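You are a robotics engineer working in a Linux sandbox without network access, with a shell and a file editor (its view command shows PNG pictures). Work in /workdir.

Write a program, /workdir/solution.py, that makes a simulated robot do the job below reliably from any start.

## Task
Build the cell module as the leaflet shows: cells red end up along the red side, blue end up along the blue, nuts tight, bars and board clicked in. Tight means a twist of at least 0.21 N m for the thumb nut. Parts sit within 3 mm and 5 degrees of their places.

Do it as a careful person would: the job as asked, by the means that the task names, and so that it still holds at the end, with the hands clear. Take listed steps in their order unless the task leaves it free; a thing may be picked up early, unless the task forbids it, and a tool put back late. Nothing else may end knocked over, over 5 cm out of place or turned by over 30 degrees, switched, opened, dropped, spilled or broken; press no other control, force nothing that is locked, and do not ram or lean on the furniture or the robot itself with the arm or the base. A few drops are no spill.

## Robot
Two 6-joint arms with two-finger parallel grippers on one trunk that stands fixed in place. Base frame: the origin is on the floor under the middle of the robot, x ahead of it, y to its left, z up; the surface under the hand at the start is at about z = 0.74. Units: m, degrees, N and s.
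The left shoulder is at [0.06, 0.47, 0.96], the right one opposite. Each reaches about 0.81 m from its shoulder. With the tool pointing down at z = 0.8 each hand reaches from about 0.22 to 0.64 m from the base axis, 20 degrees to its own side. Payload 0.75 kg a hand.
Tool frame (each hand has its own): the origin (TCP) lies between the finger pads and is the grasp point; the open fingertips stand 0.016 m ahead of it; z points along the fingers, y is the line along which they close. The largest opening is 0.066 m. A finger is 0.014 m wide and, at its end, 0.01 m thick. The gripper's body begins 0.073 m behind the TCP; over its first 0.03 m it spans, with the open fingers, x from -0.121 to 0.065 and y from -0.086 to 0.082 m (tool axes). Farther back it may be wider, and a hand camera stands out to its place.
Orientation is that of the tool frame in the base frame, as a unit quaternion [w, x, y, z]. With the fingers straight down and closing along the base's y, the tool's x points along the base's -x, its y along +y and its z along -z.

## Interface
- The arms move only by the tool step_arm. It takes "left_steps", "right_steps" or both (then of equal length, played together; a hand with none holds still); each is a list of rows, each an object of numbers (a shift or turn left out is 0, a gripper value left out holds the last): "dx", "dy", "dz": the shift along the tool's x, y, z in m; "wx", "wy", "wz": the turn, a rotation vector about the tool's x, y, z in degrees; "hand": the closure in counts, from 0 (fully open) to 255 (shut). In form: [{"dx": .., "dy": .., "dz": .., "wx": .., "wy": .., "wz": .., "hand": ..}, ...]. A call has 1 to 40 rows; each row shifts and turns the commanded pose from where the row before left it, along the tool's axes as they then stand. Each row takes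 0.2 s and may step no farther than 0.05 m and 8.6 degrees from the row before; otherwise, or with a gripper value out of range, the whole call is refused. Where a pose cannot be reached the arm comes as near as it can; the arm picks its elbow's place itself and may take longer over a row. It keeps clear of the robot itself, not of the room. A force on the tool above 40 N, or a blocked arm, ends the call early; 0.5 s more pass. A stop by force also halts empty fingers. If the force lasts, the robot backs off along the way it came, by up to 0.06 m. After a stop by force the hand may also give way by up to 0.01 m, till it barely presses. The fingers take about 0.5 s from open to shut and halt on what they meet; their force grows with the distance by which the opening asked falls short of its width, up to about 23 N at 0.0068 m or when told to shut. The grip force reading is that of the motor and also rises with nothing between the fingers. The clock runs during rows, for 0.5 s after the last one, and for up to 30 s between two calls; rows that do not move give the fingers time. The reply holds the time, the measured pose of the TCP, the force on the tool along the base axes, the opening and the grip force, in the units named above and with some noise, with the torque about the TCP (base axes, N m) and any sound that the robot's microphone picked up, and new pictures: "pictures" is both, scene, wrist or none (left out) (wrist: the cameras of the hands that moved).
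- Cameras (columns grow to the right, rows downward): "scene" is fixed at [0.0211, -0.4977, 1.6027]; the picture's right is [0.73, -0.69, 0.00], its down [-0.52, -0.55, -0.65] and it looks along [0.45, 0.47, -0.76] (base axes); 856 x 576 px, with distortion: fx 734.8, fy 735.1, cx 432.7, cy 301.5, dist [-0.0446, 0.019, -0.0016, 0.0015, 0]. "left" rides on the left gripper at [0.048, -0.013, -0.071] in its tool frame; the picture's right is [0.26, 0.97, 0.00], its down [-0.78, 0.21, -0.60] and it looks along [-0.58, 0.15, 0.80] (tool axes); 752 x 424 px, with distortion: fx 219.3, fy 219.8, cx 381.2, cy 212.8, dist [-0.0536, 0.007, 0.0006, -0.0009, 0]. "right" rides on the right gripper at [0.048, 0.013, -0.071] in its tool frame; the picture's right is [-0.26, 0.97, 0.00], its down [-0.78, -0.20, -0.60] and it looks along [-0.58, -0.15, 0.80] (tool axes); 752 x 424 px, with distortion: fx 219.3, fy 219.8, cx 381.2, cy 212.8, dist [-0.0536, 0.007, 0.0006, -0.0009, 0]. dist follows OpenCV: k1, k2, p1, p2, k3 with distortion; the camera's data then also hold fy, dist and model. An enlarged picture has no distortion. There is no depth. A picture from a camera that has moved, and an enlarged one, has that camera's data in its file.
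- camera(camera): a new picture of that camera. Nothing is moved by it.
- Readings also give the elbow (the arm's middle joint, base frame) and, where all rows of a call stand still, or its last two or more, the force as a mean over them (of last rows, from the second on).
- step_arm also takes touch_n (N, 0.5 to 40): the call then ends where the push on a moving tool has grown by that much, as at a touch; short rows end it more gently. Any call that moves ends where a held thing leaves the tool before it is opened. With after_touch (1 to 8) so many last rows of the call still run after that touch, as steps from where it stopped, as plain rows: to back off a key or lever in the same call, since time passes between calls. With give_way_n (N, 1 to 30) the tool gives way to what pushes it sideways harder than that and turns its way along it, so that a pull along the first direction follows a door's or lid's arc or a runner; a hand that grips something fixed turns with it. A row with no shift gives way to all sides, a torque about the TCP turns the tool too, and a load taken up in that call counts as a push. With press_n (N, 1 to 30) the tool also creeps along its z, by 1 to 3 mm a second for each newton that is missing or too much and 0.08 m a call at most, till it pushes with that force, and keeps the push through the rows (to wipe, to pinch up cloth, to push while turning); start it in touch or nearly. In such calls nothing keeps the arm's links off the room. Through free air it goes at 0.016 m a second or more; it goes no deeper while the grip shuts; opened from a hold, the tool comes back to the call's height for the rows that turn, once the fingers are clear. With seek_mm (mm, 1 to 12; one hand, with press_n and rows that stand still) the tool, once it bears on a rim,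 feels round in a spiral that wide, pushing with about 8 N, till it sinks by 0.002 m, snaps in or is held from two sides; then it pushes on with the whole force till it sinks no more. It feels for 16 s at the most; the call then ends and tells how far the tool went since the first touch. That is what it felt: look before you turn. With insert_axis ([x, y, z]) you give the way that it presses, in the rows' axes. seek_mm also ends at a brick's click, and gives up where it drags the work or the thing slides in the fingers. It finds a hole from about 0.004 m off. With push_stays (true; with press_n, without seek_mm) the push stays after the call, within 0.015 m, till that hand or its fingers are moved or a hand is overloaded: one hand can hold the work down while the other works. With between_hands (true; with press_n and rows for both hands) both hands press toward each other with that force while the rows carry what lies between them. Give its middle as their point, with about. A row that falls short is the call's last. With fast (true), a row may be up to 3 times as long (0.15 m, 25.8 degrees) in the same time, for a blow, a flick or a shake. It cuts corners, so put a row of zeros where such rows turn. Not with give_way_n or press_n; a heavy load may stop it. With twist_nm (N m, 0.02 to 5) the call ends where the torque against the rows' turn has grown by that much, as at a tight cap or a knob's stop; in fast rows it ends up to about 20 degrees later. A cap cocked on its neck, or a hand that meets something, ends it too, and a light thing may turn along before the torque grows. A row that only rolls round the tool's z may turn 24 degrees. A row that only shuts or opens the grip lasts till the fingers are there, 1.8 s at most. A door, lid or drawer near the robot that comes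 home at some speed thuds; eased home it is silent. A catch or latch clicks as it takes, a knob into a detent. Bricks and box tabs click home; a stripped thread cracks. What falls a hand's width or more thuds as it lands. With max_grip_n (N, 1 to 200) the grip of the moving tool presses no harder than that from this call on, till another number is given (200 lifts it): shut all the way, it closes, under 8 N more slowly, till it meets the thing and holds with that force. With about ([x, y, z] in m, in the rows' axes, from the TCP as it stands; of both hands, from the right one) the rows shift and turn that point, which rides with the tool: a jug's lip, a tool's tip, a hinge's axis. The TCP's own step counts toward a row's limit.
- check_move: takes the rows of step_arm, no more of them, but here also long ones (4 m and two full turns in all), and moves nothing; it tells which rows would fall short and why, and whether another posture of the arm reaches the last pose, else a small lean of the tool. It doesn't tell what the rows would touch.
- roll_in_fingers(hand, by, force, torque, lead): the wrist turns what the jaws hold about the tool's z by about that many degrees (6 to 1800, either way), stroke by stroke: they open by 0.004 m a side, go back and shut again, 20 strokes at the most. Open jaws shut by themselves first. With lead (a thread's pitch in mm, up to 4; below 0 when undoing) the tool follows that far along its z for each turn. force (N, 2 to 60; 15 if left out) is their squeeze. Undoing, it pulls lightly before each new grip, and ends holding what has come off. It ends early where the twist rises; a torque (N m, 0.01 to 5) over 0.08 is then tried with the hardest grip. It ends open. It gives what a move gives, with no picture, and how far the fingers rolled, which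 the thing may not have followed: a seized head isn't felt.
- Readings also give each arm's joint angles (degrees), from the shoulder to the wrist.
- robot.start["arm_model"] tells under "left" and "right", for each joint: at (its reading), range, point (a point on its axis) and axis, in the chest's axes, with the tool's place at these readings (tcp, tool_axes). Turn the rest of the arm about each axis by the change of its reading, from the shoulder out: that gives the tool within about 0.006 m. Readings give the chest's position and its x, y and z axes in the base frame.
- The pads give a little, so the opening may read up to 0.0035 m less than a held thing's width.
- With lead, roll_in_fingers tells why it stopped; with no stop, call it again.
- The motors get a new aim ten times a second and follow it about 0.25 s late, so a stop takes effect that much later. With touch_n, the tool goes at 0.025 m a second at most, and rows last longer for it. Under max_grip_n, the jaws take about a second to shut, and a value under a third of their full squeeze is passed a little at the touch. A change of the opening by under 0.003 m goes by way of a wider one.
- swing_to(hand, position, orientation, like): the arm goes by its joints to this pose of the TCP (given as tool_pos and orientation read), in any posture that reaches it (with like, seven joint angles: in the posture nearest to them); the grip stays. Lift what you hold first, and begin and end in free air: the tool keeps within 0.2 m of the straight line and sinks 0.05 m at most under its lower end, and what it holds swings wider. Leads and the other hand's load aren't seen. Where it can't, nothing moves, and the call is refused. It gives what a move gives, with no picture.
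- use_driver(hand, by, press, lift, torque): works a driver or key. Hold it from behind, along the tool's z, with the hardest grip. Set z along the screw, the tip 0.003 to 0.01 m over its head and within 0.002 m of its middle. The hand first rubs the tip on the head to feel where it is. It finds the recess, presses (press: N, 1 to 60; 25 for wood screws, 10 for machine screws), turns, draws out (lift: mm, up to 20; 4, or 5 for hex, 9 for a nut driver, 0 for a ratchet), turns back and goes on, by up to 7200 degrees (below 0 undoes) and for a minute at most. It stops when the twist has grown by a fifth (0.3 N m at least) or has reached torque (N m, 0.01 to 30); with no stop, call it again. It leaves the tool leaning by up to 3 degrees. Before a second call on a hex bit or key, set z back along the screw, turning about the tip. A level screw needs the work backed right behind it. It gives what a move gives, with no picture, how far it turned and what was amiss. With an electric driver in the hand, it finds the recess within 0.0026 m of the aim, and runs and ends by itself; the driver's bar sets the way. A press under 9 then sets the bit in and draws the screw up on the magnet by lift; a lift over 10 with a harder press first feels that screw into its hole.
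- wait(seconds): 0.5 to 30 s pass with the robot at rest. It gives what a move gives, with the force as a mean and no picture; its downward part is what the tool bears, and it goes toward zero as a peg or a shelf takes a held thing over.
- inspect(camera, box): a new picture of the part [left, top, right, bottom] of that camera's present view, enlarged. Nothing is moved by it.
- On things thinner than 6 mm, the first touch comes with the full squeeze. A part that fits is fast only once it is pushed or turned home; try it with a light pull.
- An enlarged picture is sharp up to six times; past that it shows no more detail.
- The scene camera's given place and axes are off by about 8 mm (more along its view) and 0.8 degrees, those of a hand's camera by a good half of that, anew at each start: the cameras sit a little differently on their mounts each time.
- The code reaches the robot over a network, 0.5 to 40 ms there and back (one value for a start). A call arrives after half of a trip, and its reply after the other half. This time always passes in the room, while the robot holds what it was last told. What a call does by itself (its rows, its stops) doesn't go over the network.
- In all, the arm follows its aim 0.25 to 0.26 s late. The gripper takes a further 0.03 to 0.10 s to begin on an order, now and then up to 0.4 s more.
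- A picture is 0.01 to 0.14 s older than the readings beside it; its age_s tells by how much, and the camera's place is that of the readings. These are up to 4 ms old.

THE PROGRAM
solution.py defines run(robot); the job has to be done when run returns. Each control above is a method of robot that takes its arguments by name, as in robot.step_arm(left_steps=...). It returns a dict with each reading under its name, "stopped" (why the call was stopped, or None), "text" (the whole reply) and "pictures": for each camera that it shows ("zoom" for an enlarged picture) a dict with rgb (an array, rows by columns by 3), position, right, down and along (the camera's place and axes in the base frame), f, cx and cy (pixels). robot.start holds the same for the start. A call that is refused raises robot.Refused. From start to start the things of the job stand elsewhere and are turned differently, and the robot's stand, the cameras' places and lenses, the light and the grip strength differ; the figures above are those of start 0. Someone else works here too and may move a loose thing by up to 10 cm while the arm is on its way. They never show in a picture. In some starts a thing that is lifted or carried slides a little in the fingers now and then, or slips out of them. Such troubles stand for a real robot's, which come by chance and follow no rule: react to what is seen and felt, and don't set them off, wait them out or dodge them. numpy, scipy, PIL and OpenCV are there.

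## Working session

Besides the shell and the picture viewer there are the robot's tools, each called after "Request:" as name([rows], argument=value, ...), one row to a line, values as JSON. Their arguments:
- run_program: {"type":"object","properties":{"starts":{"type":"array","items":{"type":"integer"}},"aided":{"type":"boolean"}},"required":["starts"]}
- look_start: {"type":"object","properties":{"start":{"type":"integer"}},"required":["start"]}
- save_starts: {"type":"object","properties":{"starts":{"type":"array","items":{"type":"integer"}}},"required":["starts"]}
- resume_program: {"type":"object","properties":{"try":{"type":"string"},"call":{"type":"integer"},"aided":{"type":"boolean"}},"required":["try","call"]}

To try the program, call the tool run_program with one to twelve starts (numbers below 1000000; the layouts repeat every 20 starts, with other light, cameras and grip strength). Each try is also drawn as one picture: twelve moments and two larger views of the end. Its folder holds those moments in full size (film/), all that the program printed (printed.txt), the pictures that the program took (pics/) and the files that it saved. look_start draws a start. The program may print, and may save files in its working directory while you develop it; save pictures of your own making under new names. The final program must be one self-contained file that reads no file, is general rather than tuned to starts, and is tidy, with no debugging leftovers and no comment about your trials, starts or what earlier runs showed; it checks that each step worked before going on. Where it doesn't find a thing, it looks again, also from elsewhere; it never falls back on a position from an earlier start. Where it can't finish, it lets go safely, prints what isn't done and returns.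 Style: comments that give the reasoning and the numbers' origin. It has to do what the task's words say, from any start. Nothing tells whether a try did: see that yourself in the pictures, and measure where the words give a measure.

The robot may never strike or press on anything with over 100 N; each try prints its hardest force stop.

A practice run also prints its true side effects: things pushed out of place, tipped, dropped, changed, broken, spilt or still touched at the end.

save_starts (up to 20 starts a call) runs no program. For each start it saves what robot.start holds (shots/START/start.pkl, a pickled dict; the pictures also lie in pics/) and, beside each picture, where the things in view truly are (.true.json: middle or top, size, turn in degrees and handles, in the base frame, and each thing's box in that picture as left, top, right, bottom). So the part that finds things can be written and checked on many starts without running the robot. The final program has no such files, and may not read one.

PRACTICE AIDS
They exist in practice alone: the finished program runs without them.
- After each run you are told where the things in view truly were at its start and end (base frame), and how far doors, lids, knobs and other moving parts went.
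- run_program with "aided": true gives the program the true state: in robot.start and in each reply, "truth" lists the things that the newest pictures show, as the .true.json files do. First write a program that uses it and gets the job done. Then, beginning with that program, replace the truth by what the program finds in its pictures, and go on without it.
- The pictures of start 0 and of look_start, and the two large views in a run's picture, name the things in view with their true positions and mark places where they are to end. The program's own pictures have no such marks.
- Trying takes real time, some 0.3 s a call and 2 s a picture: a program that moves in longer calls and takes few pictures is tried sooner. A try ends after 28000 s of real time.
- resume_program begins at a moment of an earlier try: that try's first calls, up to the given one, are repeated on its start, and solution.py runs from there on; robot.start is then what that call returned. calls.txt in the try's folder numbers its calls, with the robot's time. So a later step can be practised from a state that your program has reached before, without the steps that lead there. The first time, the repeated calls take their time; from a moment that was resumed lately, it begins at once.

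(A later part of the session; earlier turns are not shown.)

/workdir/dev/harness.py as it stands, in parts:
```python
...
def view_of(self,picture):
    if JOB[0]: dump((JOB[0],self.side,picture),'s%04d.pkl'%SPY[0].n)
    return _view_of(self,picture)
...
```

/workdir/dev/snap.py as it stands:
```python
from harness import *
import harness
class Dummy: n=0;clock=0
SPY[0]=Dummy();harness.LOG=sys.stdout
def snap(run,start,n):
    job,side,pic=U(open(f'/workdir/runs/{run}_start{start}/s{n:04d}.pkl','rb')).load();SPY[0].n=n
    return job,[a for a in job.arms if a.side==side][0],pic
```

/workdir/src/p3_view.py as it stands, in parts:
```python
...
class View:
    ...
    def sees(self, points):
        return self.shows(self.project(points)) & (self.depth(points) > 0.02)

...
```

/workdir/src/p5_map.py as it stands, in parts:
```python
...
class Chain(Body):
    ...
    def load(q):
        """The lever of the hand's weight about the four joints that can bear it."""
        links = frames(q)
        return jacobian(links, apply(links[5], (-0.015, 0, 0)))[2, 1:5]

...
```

```bash
cd /workdir; dev/L 022 23 220 | sed -n 1,150p
```

```text
   SLIDE#5 strip -13.33 0.81->1.00 124 105
   look#5 11 +holder=1.00/1.00/1.0 +rack=0.99/0.79/1.0 +strip=1.00/0.92/0.8 +blue bar=0.99/0.99/1.0 +board=0.97/0.96/1.0 +nut=0.98/1.01/1.0 +cell=1.00/0.98/0.9 +cell=0.98/0.95/1.0 +cell=0.93/0.94/0.8 +cell=0.98/0.74/1.0 
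   look#7 10 +leaflet=0.94/0.91/1.0 +cell=0.93/0.99/1.0 +cell=0.95/0.95/0.8 
   look#9 8 leaflet=0.68/0.87/0.6 +top=0.95/0.95/1.0 +red bar=1.00/0.98/1.0 +nut=1.00/1.02/1.0 
   look#13 8 leaflet=0.68/0.78/0.4 
   look#22 2 +cell=0.94/0.97/1.0 +cell=0.78/0.98/1.0 
24 t=76 fetch strip left 16 cost 5.384 (549.6 66.9 761.9)
32 t=95 took strip [-1.9 -1.7 -1.8|0.3 -0.4 -0.1] 0.0243
   look#34 1 strip=1.00/0.92/0.6 
34 t=96 deliver left 16 inf 4.641
   look#38 7 strip=1.00/0.94/0.6 
   bare 1 268
  !#39 stopped in row 8 (left hand): the held thing left the tool; the commanded pose is now the measured one
39 t=108 TROUBLE the left arm was stopped: stopped in row 8 (left hand): the held thing left the tool; the commanded pose is now the measured one
   look#45 12 +strip=1.00/0.96/1.0 
45 t=127 searched []
45 t=127 fetch strip right 0 cost 0.4123 (350.7 -68.5 762.0)
53 t=140 took strip [1.2 1.0 -1.0|-0.1 -0.2 0.3] 0.0243
   look#55 2 strip=1.00/1.00/0.7 
55 t=142 deliver right 0 0.3006 inf
   look#59 3 strip=1.00/0.96/0.7 
   look#61 3 strip=1.00/0.95/0.7 
62 t=153 above [-0.8 1.1 18.8|0.0 -0.0 -0.1]
72 t=161 sunk [-3.1 -0.3 -0.4|-0.2 0.7 -0.2] 0
   look#74 3 strip=1.00/0.94/0.7 
74 t=161 seen [-0.5 -0.5 -0.0|0.0 -0.2 0.0]
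78 t=165 left [-0.1 -0.4 -0.1|0.2 -0.3 0.0] verdict 3 0
78 t=165 fetch cell right 8 cost 1.663 (340.5 40.5 780.0)
87 t=182 took cell [0.4 -2.7 -0.3|0.3 0.0 0.2] 0.02
   look#89 2 cell=0.97/0.98/0.6 
89 t=184 deliver right 8 1.663 inf
   look#93 6 cell=0.96/0.98/0.7 
   look#95 4 cell=0.99/0.99/0.7 
96 t=197 above [0.0 0.3 20.8|-0.1 0.1 -0.4]
105 t=204 sunk [-1.1 0.1 1.2|-0.2 0.1 -0.1] 0
   look#107 3 cell=1.00/0.99/0.5 
107 t=204 seen [0.7 -0.0 1.3|0.3 -0.2 -0.0]
111 t=208 left [0.3 -0.3 0.4|0.4 -0.1 -0.0] verdict 3 0
111 t=208 fetch cell right 16 cost 3.356 (357.8 87.0 780.0)
120 t=224 took cell [-0.4 0.9 -3.0|-0.3 -0.5 -0.1] 0.0197
   look#122 4 cell=0.88/0.91/0.7 
122 t=226 deliver right 16 2.811 inf
   look#126 9 cell=0.97/1.00/0.7 
   look#128 5 cell=0.94/0.98/0.7 
129 t=241 above [0.7 -0.5 20.2|-0.1 0.4 -0.1]
138 t=248 sunk [-2.1 0.4 0.5|-0.1 0.2 0.1] 0
   look#140 5 cell=0.84/0.86/0.4 
140 t=248 seen [-0.2 -0.3 1.3|0.3 -1.0 0.2]
144 t=252 left [0.2 -0.2 0.5|-0.1 0.2 -0.0] verdict 3 0
144 t=252 fetch cell right 16 cost 4.436 (409.6 68.1 780.0)
153 t=270 took cell [-0.3 -1.9 -2.5|0.1 -0.0 0.1] 0.0199
   look#155 3 cell=0.97/0.94/0.7 
155 t=272 deliver right 16 2.953 inf
   look#159 9 cell=0.98/0.99/0.7 
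   look#161 4 cell=0.88/0.94/0.7 
162 t=287 above [-3.4 -0.9 22.1|-0.0 0.3 0.1]
165 t=289 sunk [-1.2 -0.5 21.6|0.1 0.3 0.4] 0
   look#167 4 cell=0.81/0.95/0.7 
167 t=290 seen [-1.9 -2.0 22.2|-0.1 0.3 0.5]
   look#170 4 cell=0.86/0.93/0.8 
171 t=296 above [0.9 0.3 18.5|-0.1 0.1 0.3]
179 t=302 sunk [0.2 0.9 0.8|0.1 0.1 0.3] 0
   look#181 4 cell=0.81/0.89/0.5 
181 t=302 seen [0.0 -0.6 1.6|-0.3 0.6 0.3]
185 t=306 left [0.2 -0.4 0.6|0.1 0.0 -0.0] verdict 3 0
185 t=306 fetch cell right 16 cost 5.475 (592.7 -103.8 775.3)
194 t=324 took cell [-3.7 0.7 -4.9|-0.1 -0.6 0.0] 0.0201
   look#196 4 cell=0.98/0.96/0.7 
196 t=326 deliver right 16 3.129 inf
   look#200 7 cell=0.96/1.00/0.8 
  !#201 stops so far: 1, the hardest at 40 N / stopped in row 5 (right hand): the force on the tool passed its limit at 40 N (the readings are from after the stop); the commanded pose is now the measured one
201 t=340 TROUBLE the right arm was stopped: stopped in row 5 (right hand): the force on the tool passed its limit at 40 N (the readings are from after the stop); the commanded pose is now the measured one
203 t=342 deliver right 16 3.126 inf
   look#206 6 cell=0.63/0.30/0.4 cell=0.99/0.96/0.7 
   look#208 4 cell=0.96/0.92/0.7 
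209 t=349 above [-1.7 -0.2 20.3|0.1 -0.0 -0.2]
217 t=355 sunk [-0.7 1.1 4.0|0.4 0.3 0.8] 0
   look#219 4 cell=0.96/0.83/0.4 
219 t=356 seen [-0.6 -0.5 5.0|0.4 0.4 0.5]
   look#222 4 cell=0.94/0.91/0.7 
223 t=362 above [2.0 1.1 19.0|0.2 -0.2 -0.1]
  !#231 stops so far: 2, the hardest at 40 N / stopped in row 1 (right hand): the force on the tool passed its limit at 40 N (the readings are from after the stop); the commanded pose is now the measured one
231 t=369 TROUBLE the right arm was stopped: stopped in row 1 (right hand): the force on the tool passed its limit at 40 N (the readings are from after the stop); the commanded pose is now the measured one
233 t=372 deliver right 16 3.141 inf
   look#236 8 cell=0.96/0.96/0.7 
   look#238 4 cell=0.91/0.91/0.7 
239 t=379 above [0.1 -0.7 18.8|0.1 0.1 0.0]
246 t=384 sunk [-0.5 1.2 5.0|0.5 0.3 0.7] 0
   look#248 4 cell=1.00/0.81/0.5 
248 t=385 seen [-0.3 -0.4 5.2|0.1 0.4 0.5]
   look#251 4 cell=0.90/0.93/0.7 
252 t=392 above [0.5 0.7 19.8|0.0 -0.3 -0.2]
260 t=398 sunk [-1.8 0.7 4.7|0.6 0.7 0.7] 0
   look#262 4 cell=0.96/0.81/0.4 
262 t=398 seen [-0.4 -0.5 5.0|1.0 -0.4 0.9]
   look#265 5 cell=0.94/0.90/0.7 
266 t=405 above [1.0 0.2 19.1|0.3 0.1 0.4]
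273 t=410 sunk [-0.4 1.1 4.6|0.6 0.3 0.9] 0
   look#275 3 cell=0.96/0.82/0.4 
275 t=411 seen [-0.3 -0.7 5.4|0.6 0.4 1.3]
   look#278 5 cell=0.95/0.88/0.7 
279 t=418 above [-0.1 0.1 20.1|-0.1 0.4 -0.2]
  !#286 stops so far: 3, the hardest at 40 N / stopped in row 1 (right hand): the force on the tool passed its limit at 40 N (the readings are from after the stop); the commanded pose is now the measured one
286 t=423 TROUBLE the right arm was stopped: stopped in row 1 (right hand): the force on the tool passed its limit at 40 N (the readings are from after the stop); the commanded pose is now the measured one
288 t=426 deliver right 16 3.162 inf
   look#291 9 cell=0.97/0.93/0.7 
   look#293 4 cell=0.99/0.89/0.7 
294 t=433 above [-0.7 -0.5 21.0|0.0 0.1 0.3]
302 t=440 sunk [-1.2 0.2 4.9|0.5 0.2 -0.0] 0
   look#304 4 strip=0.69/0.93/0.3 cell=1.00/0.81/0.4 
304 t=440 seen [-0.6 -0.5 5.2|0.6 -0.2 -0.1]
   look#307 5 cell=0.94/0.89/0.7 
308 t=447 above [0.9 0.3 19.5|0.1 -0.0 0.0]
315 t=452 sunk [-0.2 1.3 4.9|0.2 0.1 0.2] 0
   look#317 4 cell=0.98/0.74/0.5 
317 t=453 seen [0.1 -0.3 5.2|-0.0 0.4 -0.1]
   look#320 5 cell=0.95/0.88/0.7 
321 t=460 above [1.5 -0.3 20.2|0.0 -0.3 0.2]
329 t=466 sunk [-0.4 0.4 4.6|0.0 0.4 0.6] 0
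   look#331 4 cell=1.00/0.75/0.5 
331 t=467 seen [-0.2 -0.4 5.0|0.0 0.7 0.9]
   look#334 5 cell=0.95/0.87/0.7 
335 t=473 above [0.2 1.3 20.5|0.1 -0.0 -0.0]
  !#342 stops so far: 4, the hardest at 40 N / stopped in row 1 (right hand): the force on the tool passed its limit at 40 N (the readings are from after the stop); the commanded pose is now the measured one
342 t=479 TROUBLE the right arm was stopped: stopped in row 1 (right hand): the force on the tool passed its limit at 40 N (the readings are from after the stop); the commanded pose is now the measured one
344 t=482 deliver right 16 3.167 inf
   look#347 8 cell=0.95/0.93/0.7 
   look#349 5 cell=0.97/0.90/0.7 
350 t=489 above [-3.9 -3.1 25.3|-0.0 0.9 0.1]
353 t=491 sunk [0.2 -0.1 24.4|0.4 0.2 0.7] 0
   look#355 5 cell=0.93/0.90/0.8 
355 t=492 seen [-0.1 -2.0 24.7|0.5 0.4 1.0]
   look#358 4 cell=0.94/0.87/0.7 
359 t=497 above [1.9 0.8 17.9|0.1 -0.1 0.1]
366 t=503 sunk [-0.8 0.8 4.5|0.5 0.3 0.6] 0
   look#368 5 strip=0.62/0.94/0.3 cell=1.00/0.76/0.4 
368 t=504 seen [-0.6 -0.8 5.0|-0.0 0.6 0.6]
   look#371 5 cell=0.94/0.88/0.7 
372 t=510 above [2.1 1.2 18.9|0.0 -0.7 0.1]
379 t=516 sunk [-0.2 1.3 4.3|0.9 0.5 1.2] 0
   look#381 4 strip=0.67/0.98/0.3 cell=0.94/0.69/0.5 
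381 t=516 seen [0.0 -0.0 4.7|0.8 0.7 1.3]
   look#384 5 cell=0.97/0.89/0.7 
385 t=524 above [1.2 1.6 19.3|0.1 -0.4 -0.2]
392 t=529 sunk [-0.9 0.7 4.8|0.1 0.3 0.4] 0
   look#394 5 strip=0.51/0.96/0.3 cell=0.98/0.75/0.4 
394 t=530 seen [-0.8 -0.6 5.6|0.6 -0.4 0.6]
   look#397 5 cell=0.93/0.92/0.7 
398 t=537 above [0.5 1.7 18.5|0.1 -0.2 0.0]
405 t=542 sunk [-0.1 1.4 4.6|0.6 0.3 0.4] 0
```

```bash
cd /workdir; dev/L 022 22 200 | awk '$1+0>=280 && $1+0<=380 || /look#(2[89]|3[0-7])[0-9] /' | head -70
```

```text
282 t=464 sunk [0.8 -0.1 0.3|-0.1 -0.0 -0.2] 0
   look#284 4 cell=0.77/0.96/0.6 
284 t=465 seen [-0.5 0.0 1.0|-0.4 0.2 0.1]
288 t=469 left [-0.1 0.1 0.4|0.0 0.1 -0.0] verdict 3 0
288 t=469 fetch cell left 0 cost 7.889 (380.2 265.0 774.9)
298 t=490 took cell [-1.1 -0.3 0.8|-0.1 -0.3 0.1] 0.0202
   look#300 0 cell=0.45/0.62/0.7 
300 t=492 slid? [0.5 0.4 15.7|-0.5 0.0 0.0] True
300 t=492 deliver left 0 inf inf
303 t=501 slid? [0.5 0.4 15.7|-0.5 0.0 0.0] False
   look#305 cell=0.91/1.00/0.7 cell=0.23/0.58/0.9 cell=0.22/0.54/0.9 cell=0.07/0.41/0.8
   look#307 cell=0.08/0.43/0.8
310 t=513 took cell [0.9 -0.3 -0.1|0.0 0.3 -0.0] 0
314 t=523 TROUBLE the cell wasn't between the fingers
315 t=524 deliver left 0 inf inf
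317 t=526 slid? [0.5 0.4 15.7|-0.5 0.0 0.0] False
   look#319 cell=0.23/0.53/0.9 cell=0.07/0.32/0.9 cell=0.00/0.27/0.7
   look#321 cell=0.08/0.45/0.8
324 t=538 took cell [0.5 -0.8 -0.8|0.2 0.0 0.1] 0
328 t=547 TROUBLE the cell wasn't between the fingers
329 t=548 deliver left 0 inf inf
331 t=550 slid? [0.5 0.4 15.7|-0.5 0.0 0.0] False
   look#333 cell=0.22/0.54/0.9 cell=0.23/0.61/0.9 cell=0.25/0.44/0.8
   look#335 cell=0.21/0.42/0.8
338 t=561 took cell [0.5 0.7 1.1|0.1 0.0 -0.2] 0.0002
342 t=571 TROUBLE the cell wasn't between the fingers
343 t=571 deliver left 0 inf inf
345 t=573 slid? [0.5 0.4 15.7|-0.5 0.0 0.0] False
   look#347 cell=0.18/0.58/0.9 cell=0.09/0.32/0.9 cell=0.00/0.19/0.8
   look#349 cell=0.11/0.45/0.8
352 t=584 took cell [1.6 -0.6 0.5|-0.0 0.1 0.1] 0
356 t=594 TROUBLE the cell wasn't between the fingers
357 t=595 deliver left 0 inf inf
359 t=596 slid? [0.5 0.4 15.7|-0.5 0.0 0.0] False
   look#361 cell=0.27/0.60/0.9 cell=0.21/0.51/0.9 cell=0.78/0.87/0.8
   look#363 cell=0.24/0.46/0.5
366 t=614 took cell [1.6 -0.1 1.2|0.0 0.2 -0.2] 0.0197
369 t=622 deliver right 8 1.889 inf
   look#372 8 cell=0.98/0.98/0.7 
   look#374 8 cell=0.90/0.92/0.8 
375 t=636 above [2.2 -2.2 16.1|-0.0 -0.3 0.3]
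```

```bash
cd /workdir; dev/L 022 26 260 | grep -E "slack|grip|done|firm|draw" | cut -c1-230 | head -80
```

```text
531 t=902 slack 7.38 (440.6 -136.7 740.2) -92.61
534 t=908 grip 0.0289 [0.0 0.3 -0.0|-0.1 -0.1 -0.0]
541 t=917 slack 6.458 (440.1 -136.3 740.2) -92.65
544 t=923 grip 0.0285 [-0.1 0.2 -0.2|-0.1 0.1 -0.3]
551 t=932 slack 5.558 (440.0 -136.2 740.2) -92.64
554 t=938 grip 0.0284 [0.4 0.1 0.8|-0.0 -0.2 0.1]
561 t=949 slack 4.646 (439.7 -136.4 740.1) -92.08
564 t=956 grip 0.0283 [0.6 0.1 1.2|-0.0 0.1 0.1]
571 t=968 slack 3.665 (436.3 -134.9 740.1) -93.97
574 t=975 grip 0.028 [0.1 1.1 0.0|-0.1 0.1 0.1]
581 t=986 slack 2.471 (429.9 -132.3 740.1) -97.78
584 t=993 grip 0.0284 [-2.1 1.2 -1.0|0.1 0.0 0.2]
591 t=1004 slack 1.475 (423.4 -130.5 740.1) -102.2
594 t=1011 grip 0.0285 [-0.9 2.9 -1.1|0.1 -0.1 0.3]
601 t=1021 slack 1.339 (414.1 -127.5 740.1) -109.7
604 t=1029 grip 0.0283 [-1.0 3.2 2.2|0.4 -0.2 0.2]
611 t=1040 slack 0.1629 (408.5 -124.6 740.0) -115.8
648 t=1090 slack 7.93 (409.0 -124.9 740.1) -115.9
651 t=1094 grip 0.029 [0.7 0.1 0.8|-0.1 -0.1 0.1]
658 t=1106 slack 7.017 (409.0 -125.0 740.0) -115.9
661 t=1112 grip 0.0292 [-0.6 0.1 -1.4|0.1 -0.1 0.3]
668 t=1124 slack 6.195 (408.9 -124.9 740.0) -115.8
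671 t=1130 grip 0.0293 [-0.4 0.2 -1.6|-0.1 -0.1 0.3]
678 t=1142 slack 5.201 (409.0 -125.0 740.0) -115.8
681 t=1147 grip 0.0289 [-0.5 0.2 -0.7|-0.2 0.0 -0.2]
688 t=1159 slack 4.376 (409.0 -125.1 740.0) -115.8
691 t=1165 grip 0.0294 [0.0 0.2 -1.4|-0.2 0.1 0.0]
698 t=1177 slack 3.441 (409.2 -125.1 739.9) -115.8
701 t=1182 grip 0.0289 [0.0 0.0 -0.8|-0.1 0.1 0.0]
708 t=1194 slack 2.5 (409.2 -124.9 739.9) -115.7
711 t=1200 grip 0.0291 [0.1 0.2 -0.8|-0.1 0.0 -0.3]
718 t=1212 slack 1.495 (409.0 -124.9 739.9) -115.6
721 t=1217 grip 0.0285 [-0.3 -0.4 -0.9|0.0 0.0 0.5]
763 t=1260 grip 0.0283 [-1.6 0.0 -3.0|-0.2 0.4 -0.2]
-127.5:0.15 -119.8:0.16 -111.8:0.12 -104:0.14 -95.97:0.12 -88.1:0.16 -80.53:0.13 -72.46:0.18 -64.98:0.24 -61.95:0.29 -59.1:0.34 -56.46:0.33 -53.37:0.35 -50.88:0.37 -47.99:0.53 778 t=1273 firm 5 -0.002988 -0.003264
783 t=1277 done 0.56 (409.0 -125.0 739.9) -115.4
789 t=1289 slack -0.1761 (408.8 -124.7 739.9) -115.4
792 t=1295 grip 0.0286 [0.4 0.4 -0.5|-0.1 0.1 0.0]
-129.5:0.29 -126.5:0.37 -123.5:0.39 -120.8:0.40 796 t=1298 firm 3 -0.0005174 -0.0005292
801 t=1304 done -0.37 (408.6 -124.3 739.9) -115.5
807 t=1316 slack 0.5161 (409.0 -124.5 739.9) -115.5
810 t=1321 grip 0.0285 [1.1 -0.3 -1.0|0.0 -0.1 -0.1]
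-129.5:0.39 -125.5:0.24 -123:0.25 -119.2:0.26 -115.6:0.11 -108.8:0.26 -106.6:0.48 817 t=1327 firm 2 -0.001039 -0.001847
822 t=1331 done 0.5492 (409.5 -124.7 739.9) -115.6
```

```bash
cd /workdir; cat > /tmp/a.py <<'E'
import glob,re,numpy as np
for d in sorted(glob.glob('runs/02[12]_start*')):
    L=open(d+'/log.txt').read()
    s=re.findall(r'(?:slack|done) (\S+) \((\S+) (\S+) \S+\) (\S+)',L)
    if not s: continue
    a=np.array(s,float);da=np.diff(a,axis=0)
    g=np.array(re.findall(r'grip \S+ \[(\S+) (\S+) (\S+)\|',L),float)
    print(d[5:],'moved %.0f turned %.1f'%(np.hypot(*(a[-1,1:3]-a[0,1:3])),a[-1,3]-a[0,3]),'steps',' '.join('%.0f'%x for x in np.hypot(da[:,1],da[:,2])),'grip rms',g.std(0).round(1))
E
python /tmp/a.py; grep -h "look#" runs/02[12]_*/log.txt | grep -E "look#[0-9]+ cell" | awk '{print $NF}' | sort | awk -F'[=/]' '{a=int($2*10); h[a]++} END{for(k in h) print k/10,h[k]}' | sort -n
```

```text
021_start10 moved 0 turned 0.0 steps 0 0 1 0 0 1 0 0 0 0 0 0 0 0 0 0 0 0 1 0 0 grip rms [0.6 0.5 0.8]
021_start11 moved 2 turned -0.2 steps 1 1 1 0 0 0 0 1 1 0 0 0 0 0 0 0 0 2 1 1 1 grip rms [0.7 0.4 0.8]
021_start12 moved 1 turned -0.1 steps 0 0 0 0 0 0 0 1 0 0 0 0 0 0 0 0 0 0 1 1 1 grip rms [0.6 0.3 0.7]
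021_start13 moved 0 turned -1.0 steps 0 0 0 1 0 1 0 0 0 1 1 1 0 0 0 0 0 0 0 0 0 1 grip rms [0.2 0.4 0.7]
021_start15 moved 1 turned 0.8 steps 0 0 0 0 0 0 0 1 0 0 0 0 0 0 0 0 0 1 0 0 0 grip rms [0.8 0.6 1.4]
021_start2 moved 4 turned -0.4 steps 0 0 0 0 1 1 1 1 1 1 1 1 0 1 1 0 0 0 1 0 0 grip rms [0.6 0.4 0.9]
021_start4 moved 27 turned 9.4 steps 0 0 0 0 0 0 0 27 0 0 0 0 grip rms [1.  1.3 1. ]
021_start7 moved 0 turned -1.0 steps 1 0 0 0 0 0 0 1 0 0 0 0 0 0 0 0 0 1 0 1 0 grip rms [0.6 0.4 0.9]
021_start8 moved 1 turned 0.0 steps 0 0 0 0 0 0 0 1 1 0 0 0 0 0 0 0 0 1 0 1 0 grip rms [0.4 0.4 1.7]
021_start9 moved 1 turned 0.3 steps 1 0 0 0 1 0 0 1 1 0 0 0 0 0 0 0 1 0 1 0 0 grip rms [0.6 0.5 1. ]
022_start21 moved 3 turned 1.1 steps 0 0 0 1 0 0 0 1 0 0 0 0 0 0 0 0 0 1 0 0 1 grip rms [0.3 0.9 1.2]
022_start22 moved 1 turned -1.0 steps 1 0 0 0 0 0 2 0 0 0 0 0 1 0 0 0 0 0 1 1 1 grip rms [0.6 0.3 1.3]
022_start25 moved 2 turned -0.6 steps 0 0 1 0 0 0 0 2 1 0 0 0 0 0 0 0 0 0 1 1 1 grip rms [0.5 0.4 0.6]
022_start26 moved 33 turned -23.0 steps 1 0 0 4 7 7 10 6 1 0 0 0 0 0 0 0 0 0 0 0 0 1 grip rms [0.8 0.9 1.1]
022_start28 moved 6 turned -4.4 steps 0 0 0 0 0 0 0 0 1 0 0 0 0 0 1 0 0 1 0 7 0 grip rms [0.7 0.3 1.1]
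022_start34 moved 1 turned -0.6 steps 0 1 1 0 0 0 0 0 0 0 1 0 0 1 0 1 1 1 0 0 0 grip rms [0.7 0.2 0.8]
022_start36 moved 2 turned -0.1 steps 1 0 0 0 0 0 0 2 0 0 0 1 0 0 0 0 1 1 1 1 1 grip rms [0.5 0.5 0.7]
022_start37 moved 1 turned 0.2 steps 0 0 0 1 0 0 0 1 1 0 0 0 0 0 0 0 0 1 0 1 0 grip rms [0.7 0.4 0.9]
022_start38 moved 3 turned -0.9 steps 1 0 0 0 0 0 0 1 0 0 0 0 0 0 0 0 1 1 1 0 2 grip rms [0.6 0.3 0.6]
022_start39 moved 2 turned -0.8 steps 0 0 0 0 0 0 0 0 1 0 0 0 0 0 0 0 0 0 1 0 1 grip rms [0.8 0.3 0.9]
0 12
0.1 1
0.2 3
0.6 1
0.7 27
0.8 107
0.9 27
```

```bash
cd /workdir; cat > /tmp/a.py <<'E'
import glob,re,numpy as np,collections
D=collections.defaultdict(list)
for d in sorted(glob.glob('runs/02[012]_start*')):
    for n,l in enumerate(open(d+'/log.txt')):
        for k,a,m,s in re.findall(r'\+([a-z ]+)=(\S+)/(\S+)/(\S+)',l):
            D[k].append((float(a),float(m),d[5:],l.split()[0]))
for k,v in D.items():
    v=[x for x in v if x[0]+max(x[1]-.75,0)>=.75 and x[1]>=.55]
    print(k,len(v),'by merit',sorted(v,key=lambda x:x[1])[:5]);print('    by sum',sorted(v,key=lambda x:x[1]+x[0])[:4])
E
python /tmp/a.py; for s in 36 37 39; do dev/L 022 $s 200 | head -14; done
```

```text
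holder 30 by merit [(1.0, 0.92, '020_start1', 'look#5'), (0.99, 0.92, '022_start36', 'look#5'), (0.99, 0.94, '021_start15', 'look#5'), (0.99, 0.95, '020_start5', 'look#5'), (0.99, 0.96, '021_start13', 'look#5')]
    by sum [(0.99, 0.92, '022_start36', 'look#5'), (1.0, 0.92, '020_start1', 'look#5'), (0.99, 0.94, '021_start15', 'look#5'), (0.99, 0.95, '020_start5', 'look#5')]
strip 35 by merit [(0.78, 0.55, '022_start39', 'look#44'), (0.8, 0.82, '020_start3', 'look#100'), (1.0, 0.86, '020_start13', 'look#5'), (1.0, 0.86, '021_start13', 'look#5'), (0.95, 0.87, '020_start0', 'look#5')]
    by sum [(0.78, 0.55, '022_start39', 'look#44'), (0.8, 0.82, '020_start3', 'look#100'), (0.85, 0.93, '021_start10', 'look#5'), (0.95, 0.87, '020_start0', 'look#5')]
blue bar 35 by merit [(1.0, 0.94, '021_start12', 'look#5'), (1.0, 0.95, '022_start37', 'look#5'), (0.98, 0.96, '021_start13', 'look#5'), (1.0, 0.97, '022_start25', 'look#5'), (0.85, 0.98, '020_start13', 'look#5')]
    by sum [(0.85, 0.98, '020_start13', 'look#5'), (0.91, 1.01, '020_start6', 'look#9'), (0.93, 1.01, '020_start5', 'look#5'), (1.0, 0.94, '021_start12', 'look#5')]
board 34 by merit [(0.81, 0.75, '021_start8', 'look#5'), (1.0, 0.79, '021_start9', 'look#7'), (0.72, 0.84, '022_start28', 'look#7'), (0.83, 0.86, '022_start26', 'look#5'), (0.94, 0.89, '020_start1', 'look#5')]
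    by sum [(0.81, 0.75, '021_start8', 'look#5'), (0.72, 0.84, '022_start28', 'look#7'), (0.83, 0.86, '022_start26', 'look#5'), (0.88, 0.89, '021_start15', 'look#13')]
nut 75 by merit [(0.98, 0.95, '022_start21', 'look#5'), (0.9, 0.95, '022_start25', 'look#5'), (1.0, 0.96, '020_start1', 'look#5'), (0.91, 0.96, '020_start1', 'look#5'), (1.0, 0.97, '020_start4', 'look#5')]
    by sum [(0.9, 0.95, '022_start25', 'look#5'), (0.91, 0.96, '020_start1', 'look#5'), (0.88, 0.99, '020_start5', 'look#5'), (0.88, 1.01, '022_start25', 'look#5')]
cell 241 by merit [(0.92, 0.58, '020_start4', 'look#22'), (0.79, 0.61, '022_start36', 'look#22'), (0.83, 0.63, '021_start8', 'look#20'), (0.79, 0.65, '021_start13', 'look#20'), (1.0, 0.65, '021_start4', 'look#5')]
    by sum [(0.79, 0.61, '022_start36', 'look#22'), (0.79, 0.65, '021_start13', 'look#20'), (0.83, 0.63, '021_start8', 'look#20'), (0.79, 0.7, '021_start8', 'look#16')]
leaflet 29 by merit [(0.84, 0.73, '022_start36', 'look#5'), (0.96, 0.79, '022_start28', 'look#5'), (0.92, 0.79, '022_start34', 'look#5'), (0.75, 0.8, '022_start25', 'look#5'), (0.75, 0.81, '020_start6', 'look#7')]
    by sum [(0.75, 0.8, '022_start25', 'look#5'), (0.75, 0.81, '020_start6', 'look#7'), (0.84, 0.73, '022_start36', 'look#5'), (0.79, 0.84, '022_start24', 'look#5')]
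red bar 41 by merit [(1.0, 0.95, '021_start2', 'look#5'), (0.99, 0.97, '021_start10', 'look#406'), (1.0, 0.97, '021_start2', 'look#309'), (0.96, 0.97, '022_start28', 'look#5'), (0.96, 0.98, '020_start13', 'look#5')]
    by sum [(0.96, 0.97, '022_start28', 'look#5'), (0.96, 0.98, '020_start13', 'look#5'), (0.94, 1.0, '020_start3', 'look#9'), (0.96, 0.99, '020_start14', 'look#5')]
top 40 by merit [(0.94, 0.87, '020_start14', 'look#9'), (0.93, 0.89, '021_start7', 'look#381'), (0.93, 0.9, '021_start7', 'look#327'), (0.93, 0.9, '022_start34', 'look#9'), (0.97, 0.9, '022_start38', 'look#9')]
    by sum [(0.94, 0.87, '020_start14', 'look#9'), (0.86, 0.95, '022_start22', 'look#5'), (0.93, 0.89, '021_start7', 'look#381'), (0.89, 0.94, '021_start2', 'look#5')]
rack 31 by merit [(0.83, 0.79, '021_start7', 'look#5'), (0.99, 0.79, '022_start23', 'look#5'), (1.0, 0.8, '020_start3', 'look#5'), (0.87, 0.82, '022_start28', 'look#5'), (0.86, 0.83, '021_start4', 'look#22')]
    by sum [(0.72, 0.87, '022_start24', 'look#20'), (0.83, 0.79, '021_start7', 'look#5'), (0.79, 0.83, '022_start24', 'look#22'), (0.85, 0.84, '020_start4', 'look#22')]
   look#5 6 +leaflet=0.84/0.73/0.6 +holder=0.99/0.92/1.0 +red bar=1.00/1.00/1.0 +blue bar=1.00/1.00/1.0 +nut=0.88/1.02/1.0 +cell=0.93/0.87/1.0 
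   SLIDE#7 strip 13.33 0.75->0.99 178 167
   look#7 7 +strip=0.99/0.94/0.9 +board=0.97/0.96/1.0 
   look#9 4 +nut=1.00/0.98/1.0 
   look#11 3 nut=0.11/0.35/1.0 +top=1.00/0.99/1.0 ('GONE', ['nut'])
   look#13 6 leaflet=0.64/0.79/0.2 
   look#16 9 cell=0.69/0.97/1.0 +nut=1.00/0.97/1.0 +cell=0.92/0.92/1.0 
   look#22 1 +cell=0.79/0.61/1.0 
   look#24 11 +rack=0.95/0.86/0.7 +cell=1.00/0.97/1.0 +cell=0.99/0.93/1.0 +cell=0.98/0.93/0.8 +cell=1.00/1.01/0.8 
   look#31 4 nut=0.62/0.37/0.4 
   look#33 3 nut=0.09/0.36/1.0 ('GONE', ['nut'])
   look#35 7 leaflet=0.68/0.72/0.2 
   look#38 11 +nut=1.00/0.97/1.0 
   look#42 3 +cell=0.96/0.88/0.8 
   look#5 8 +holder=0.98/0.98/1.0 +red bar=0.99/1.01/0.8 +blue bar=1.00/0.95/0.9 +board=0.94/1.00/1.0 +nut=0.98/1.00/1.0 +nut=0.97/1.01/1.0 +cell=0.97/0.94/1.0 
   look#7 5 +strip=1.00/0.93/1.0 
   look#9 5 nut=0.63/0.53/1.0 +top=0.92/0.93/0.8 
   look#13 8 leaflet=0.62/0.78/0.5 
   look#16 14 +rack=0.93/0.91/0.9 +cell=0.98/0.99/1.0 +cell=1.00/0.94/1.0 +cell=0.96/0.96/1.0 +cell=0.96/0.85/1.0 +cell=1.00/0.93/1.0 +cell=0.95/0.88/0.8 +cell=1.00/0.93/1.0 
   look#20 1 cell=0.61/0.97/0.7 
   look#22 3 cell=0.69/1.00/1.0 
24 t=76 fetch strip right -8 cost 5.454 (531.8 -73.2 761.9)
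   look#28 4 leaflet=0.68/0.94/0.2 
33 t=103 took strip [1.4 -0.6 -1.0|1.1 -0.1 -6.9] 0.0246
   look#35 1 strip=1.00/0.99/0.8 
35 t=104 deliver right -8 1.408 inf
   look#40 2 strip=1.00/0.57/0.8 
   look#42 2 strip=1.00/0.58/0.8 
   look#5 10 +holder=0.99/0.98/1.0 +rack=1.00/0.88/0.6 +red bar=0.99/1.00/1.0 +blue bar=1.00/0.98/1.0 +board=1.00/0.98/1.0 +nut=0.97/1.01/1.0 +nut=0.98/1.01/1.0 +cell=0.98/0.93/1.0 +cell=1.00/0.94/0.9
   look#7 6 board=0.63/0.98/1.0 +leaflet=0.80/0.88/1.0 
   look#9 3 leaflet=0.67/0.89/0.6 
   look#11 3 +top=0.95/0.96/1.0 
   look#13 10 leaflet=0.62/0.83/0.4 nut=0.67/0.67/1.0 
   look#16 13 +cell=0.93/0.93/1.0 +cell=1.00/0.92/0.8 +cell=0.97/0.95/1.0 +cell=0.95/0.92/1.0 
   look#18 6 cell=0.65/0.83/1.0 
   look#22 6 cell=0.92/0.47/1.0 +cell=0.97/0.92/1.0 +cell=0.96/0.97/1.0 
   look#31 4 leaflet=0.68/0.88/0.7 
   look#35 10 leaflet=0.56/0.85/0.4 
   look#40 6 cell=0.69/0.87/1.0 
   look#44 7 +strip=0.78/0.55/1.0 
44 t=142 searched []
44 t=142 fetch strip left 0 cost 12.87 (278.1 639.3 751.0)
```

```bash
cd /workdir/dev; cat > t14.py <<'E'
from snap import *
import glob
fs=sorted(glob.glob('/workdir/runs/022_start39/s00*.pkl'))[:10]
xs=np.arange(.2,.8,.02);ys=np.arange(.6,-.61,-.02)
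G=np.stack(np.meshgrid(xs,ys,[TABLE+.02],indexing='ij'),-1)[:,:,0]
ring=np.array([(np.cos(a)*.045,np.sin(a)*.045,0) for a in np.arange(8)*np.pi/4]+[(0,0,0)])
C=np.zeros(G.shape[:2],int)
for f in fs:
    job,arm,pic=snap('022','39',int(f[-8:-4]));v=arm.view_of(pic)
    C+=v.sees(G[:,:,None]+ring).mean(-1)>.85
for x,row in list(zip(xs,C))[::-1]: print('%.2f'%x,''.join(str(c) if c else '.' for c in row))
print('     '+''.join('|' if abs(y*10-round(y*10))<1e-6 else ' ' for y in ys))
E
python t14.py; python - <<'E'
import json,glob,numpy as np
P={}
for i in range(20):
    for f in glob.glob(f'/workdir/shots/{i}/pics/*scene*.true.json'):
        t=json.load(open(f));t=t if isinstance(t,list) else t.get('things',t)
        if i==0: print(t[:2] if isinstance(t,list) else t)
E
```

```text
0.80 ........111111...12222222211....212222222232....1111.........
0.78 .......1111111...122222221211..12222222222321...11111........
0.76 ......11111111..112222222221211222222322223211..1111111......
0.74 .....111111111..123222222222222222222332233211..11111111.....
0.72 ....1111111111.11232222322222222222233322332111.111111111....
0.70 ...1111111111111123322333223333222223333333211111111111111...
0.68 ..111111111111111223333332223444332233334322111211111111111..
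0.66 ..111111111112221222433332333443333344334422212211111111111..
0.64 ....11111111122213233334333333333333444443332222211111111....
0.62 .....111111122222333344333333224333334443333233221111111.....
0.60 ......1111112223343333333333322443333353333443322211111......
0.58 .......11111111244433233334433234433334433444332222111.......
0.56 ..11....11111112333211212332333323332222223332212221111......
0.54 .11111.11111111233311222333333433333322212333221111111...11..
0.52 .111111111111112332112232332434323343322113332211111111.1111.
0.50 .11111222111111232211333334444444444333221233221111111221111.
0.48 .11111222211112222213333333456655543333331223222111112222221.
0.46 .112222222222221222233333335666555333333322222222212222222221
0.44 .222222222222211222233333334666655333333333221222222222222221
0.42 2222222222222111122133333334566653333333333311122222222222221
0.40 2222222222221111112222223344556653333333333211112222222222222
0.38 2222222222211111111222222244555443313322222111111222222222222
0.36 1112222222111111111122121223444443112122212111111122222222221
0.34 1111111111111111112111111122344441111111122111111112222111111
0.32 111111111111111111211..111123444221111.1122111111111111111111
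0.30 11111111111111111121....1111344421111...122211111111111111111
0.28 11111111111111111121.....11224432111....122211111111111111111
0.26 111......11111111221......222233221.....1222111111111......11
0.24 1..........11111112......11222332111....122111111111.1.......
0.22 ..........1111111111....1111122211111...121111111111.........
0.20 ...........111111111..1111111121111111...1111111111..........
     |    |    |    |    |    |    |    |    |    |    |    |    |
[{'name': 'black cell holder', 'centre': [0.356, -0.038, 0.788], 'size': [0.172, 0.092, 0.097], 'yaw': 84.0, 'tilt': 0, 'foot_top_z': [0.74, 0.837], 'box': [320, 325, 393, 438]}, {'name': 'round cell', 'centre': [0.339, 0.288, 0.775], 'size': [0.021, 0.021, 0.07], 'yaw': 59.0, 'tilt': 0, 'foot_top_z': [0.74, 0.81], 'box': [223, 247, 246, 286]}]
```

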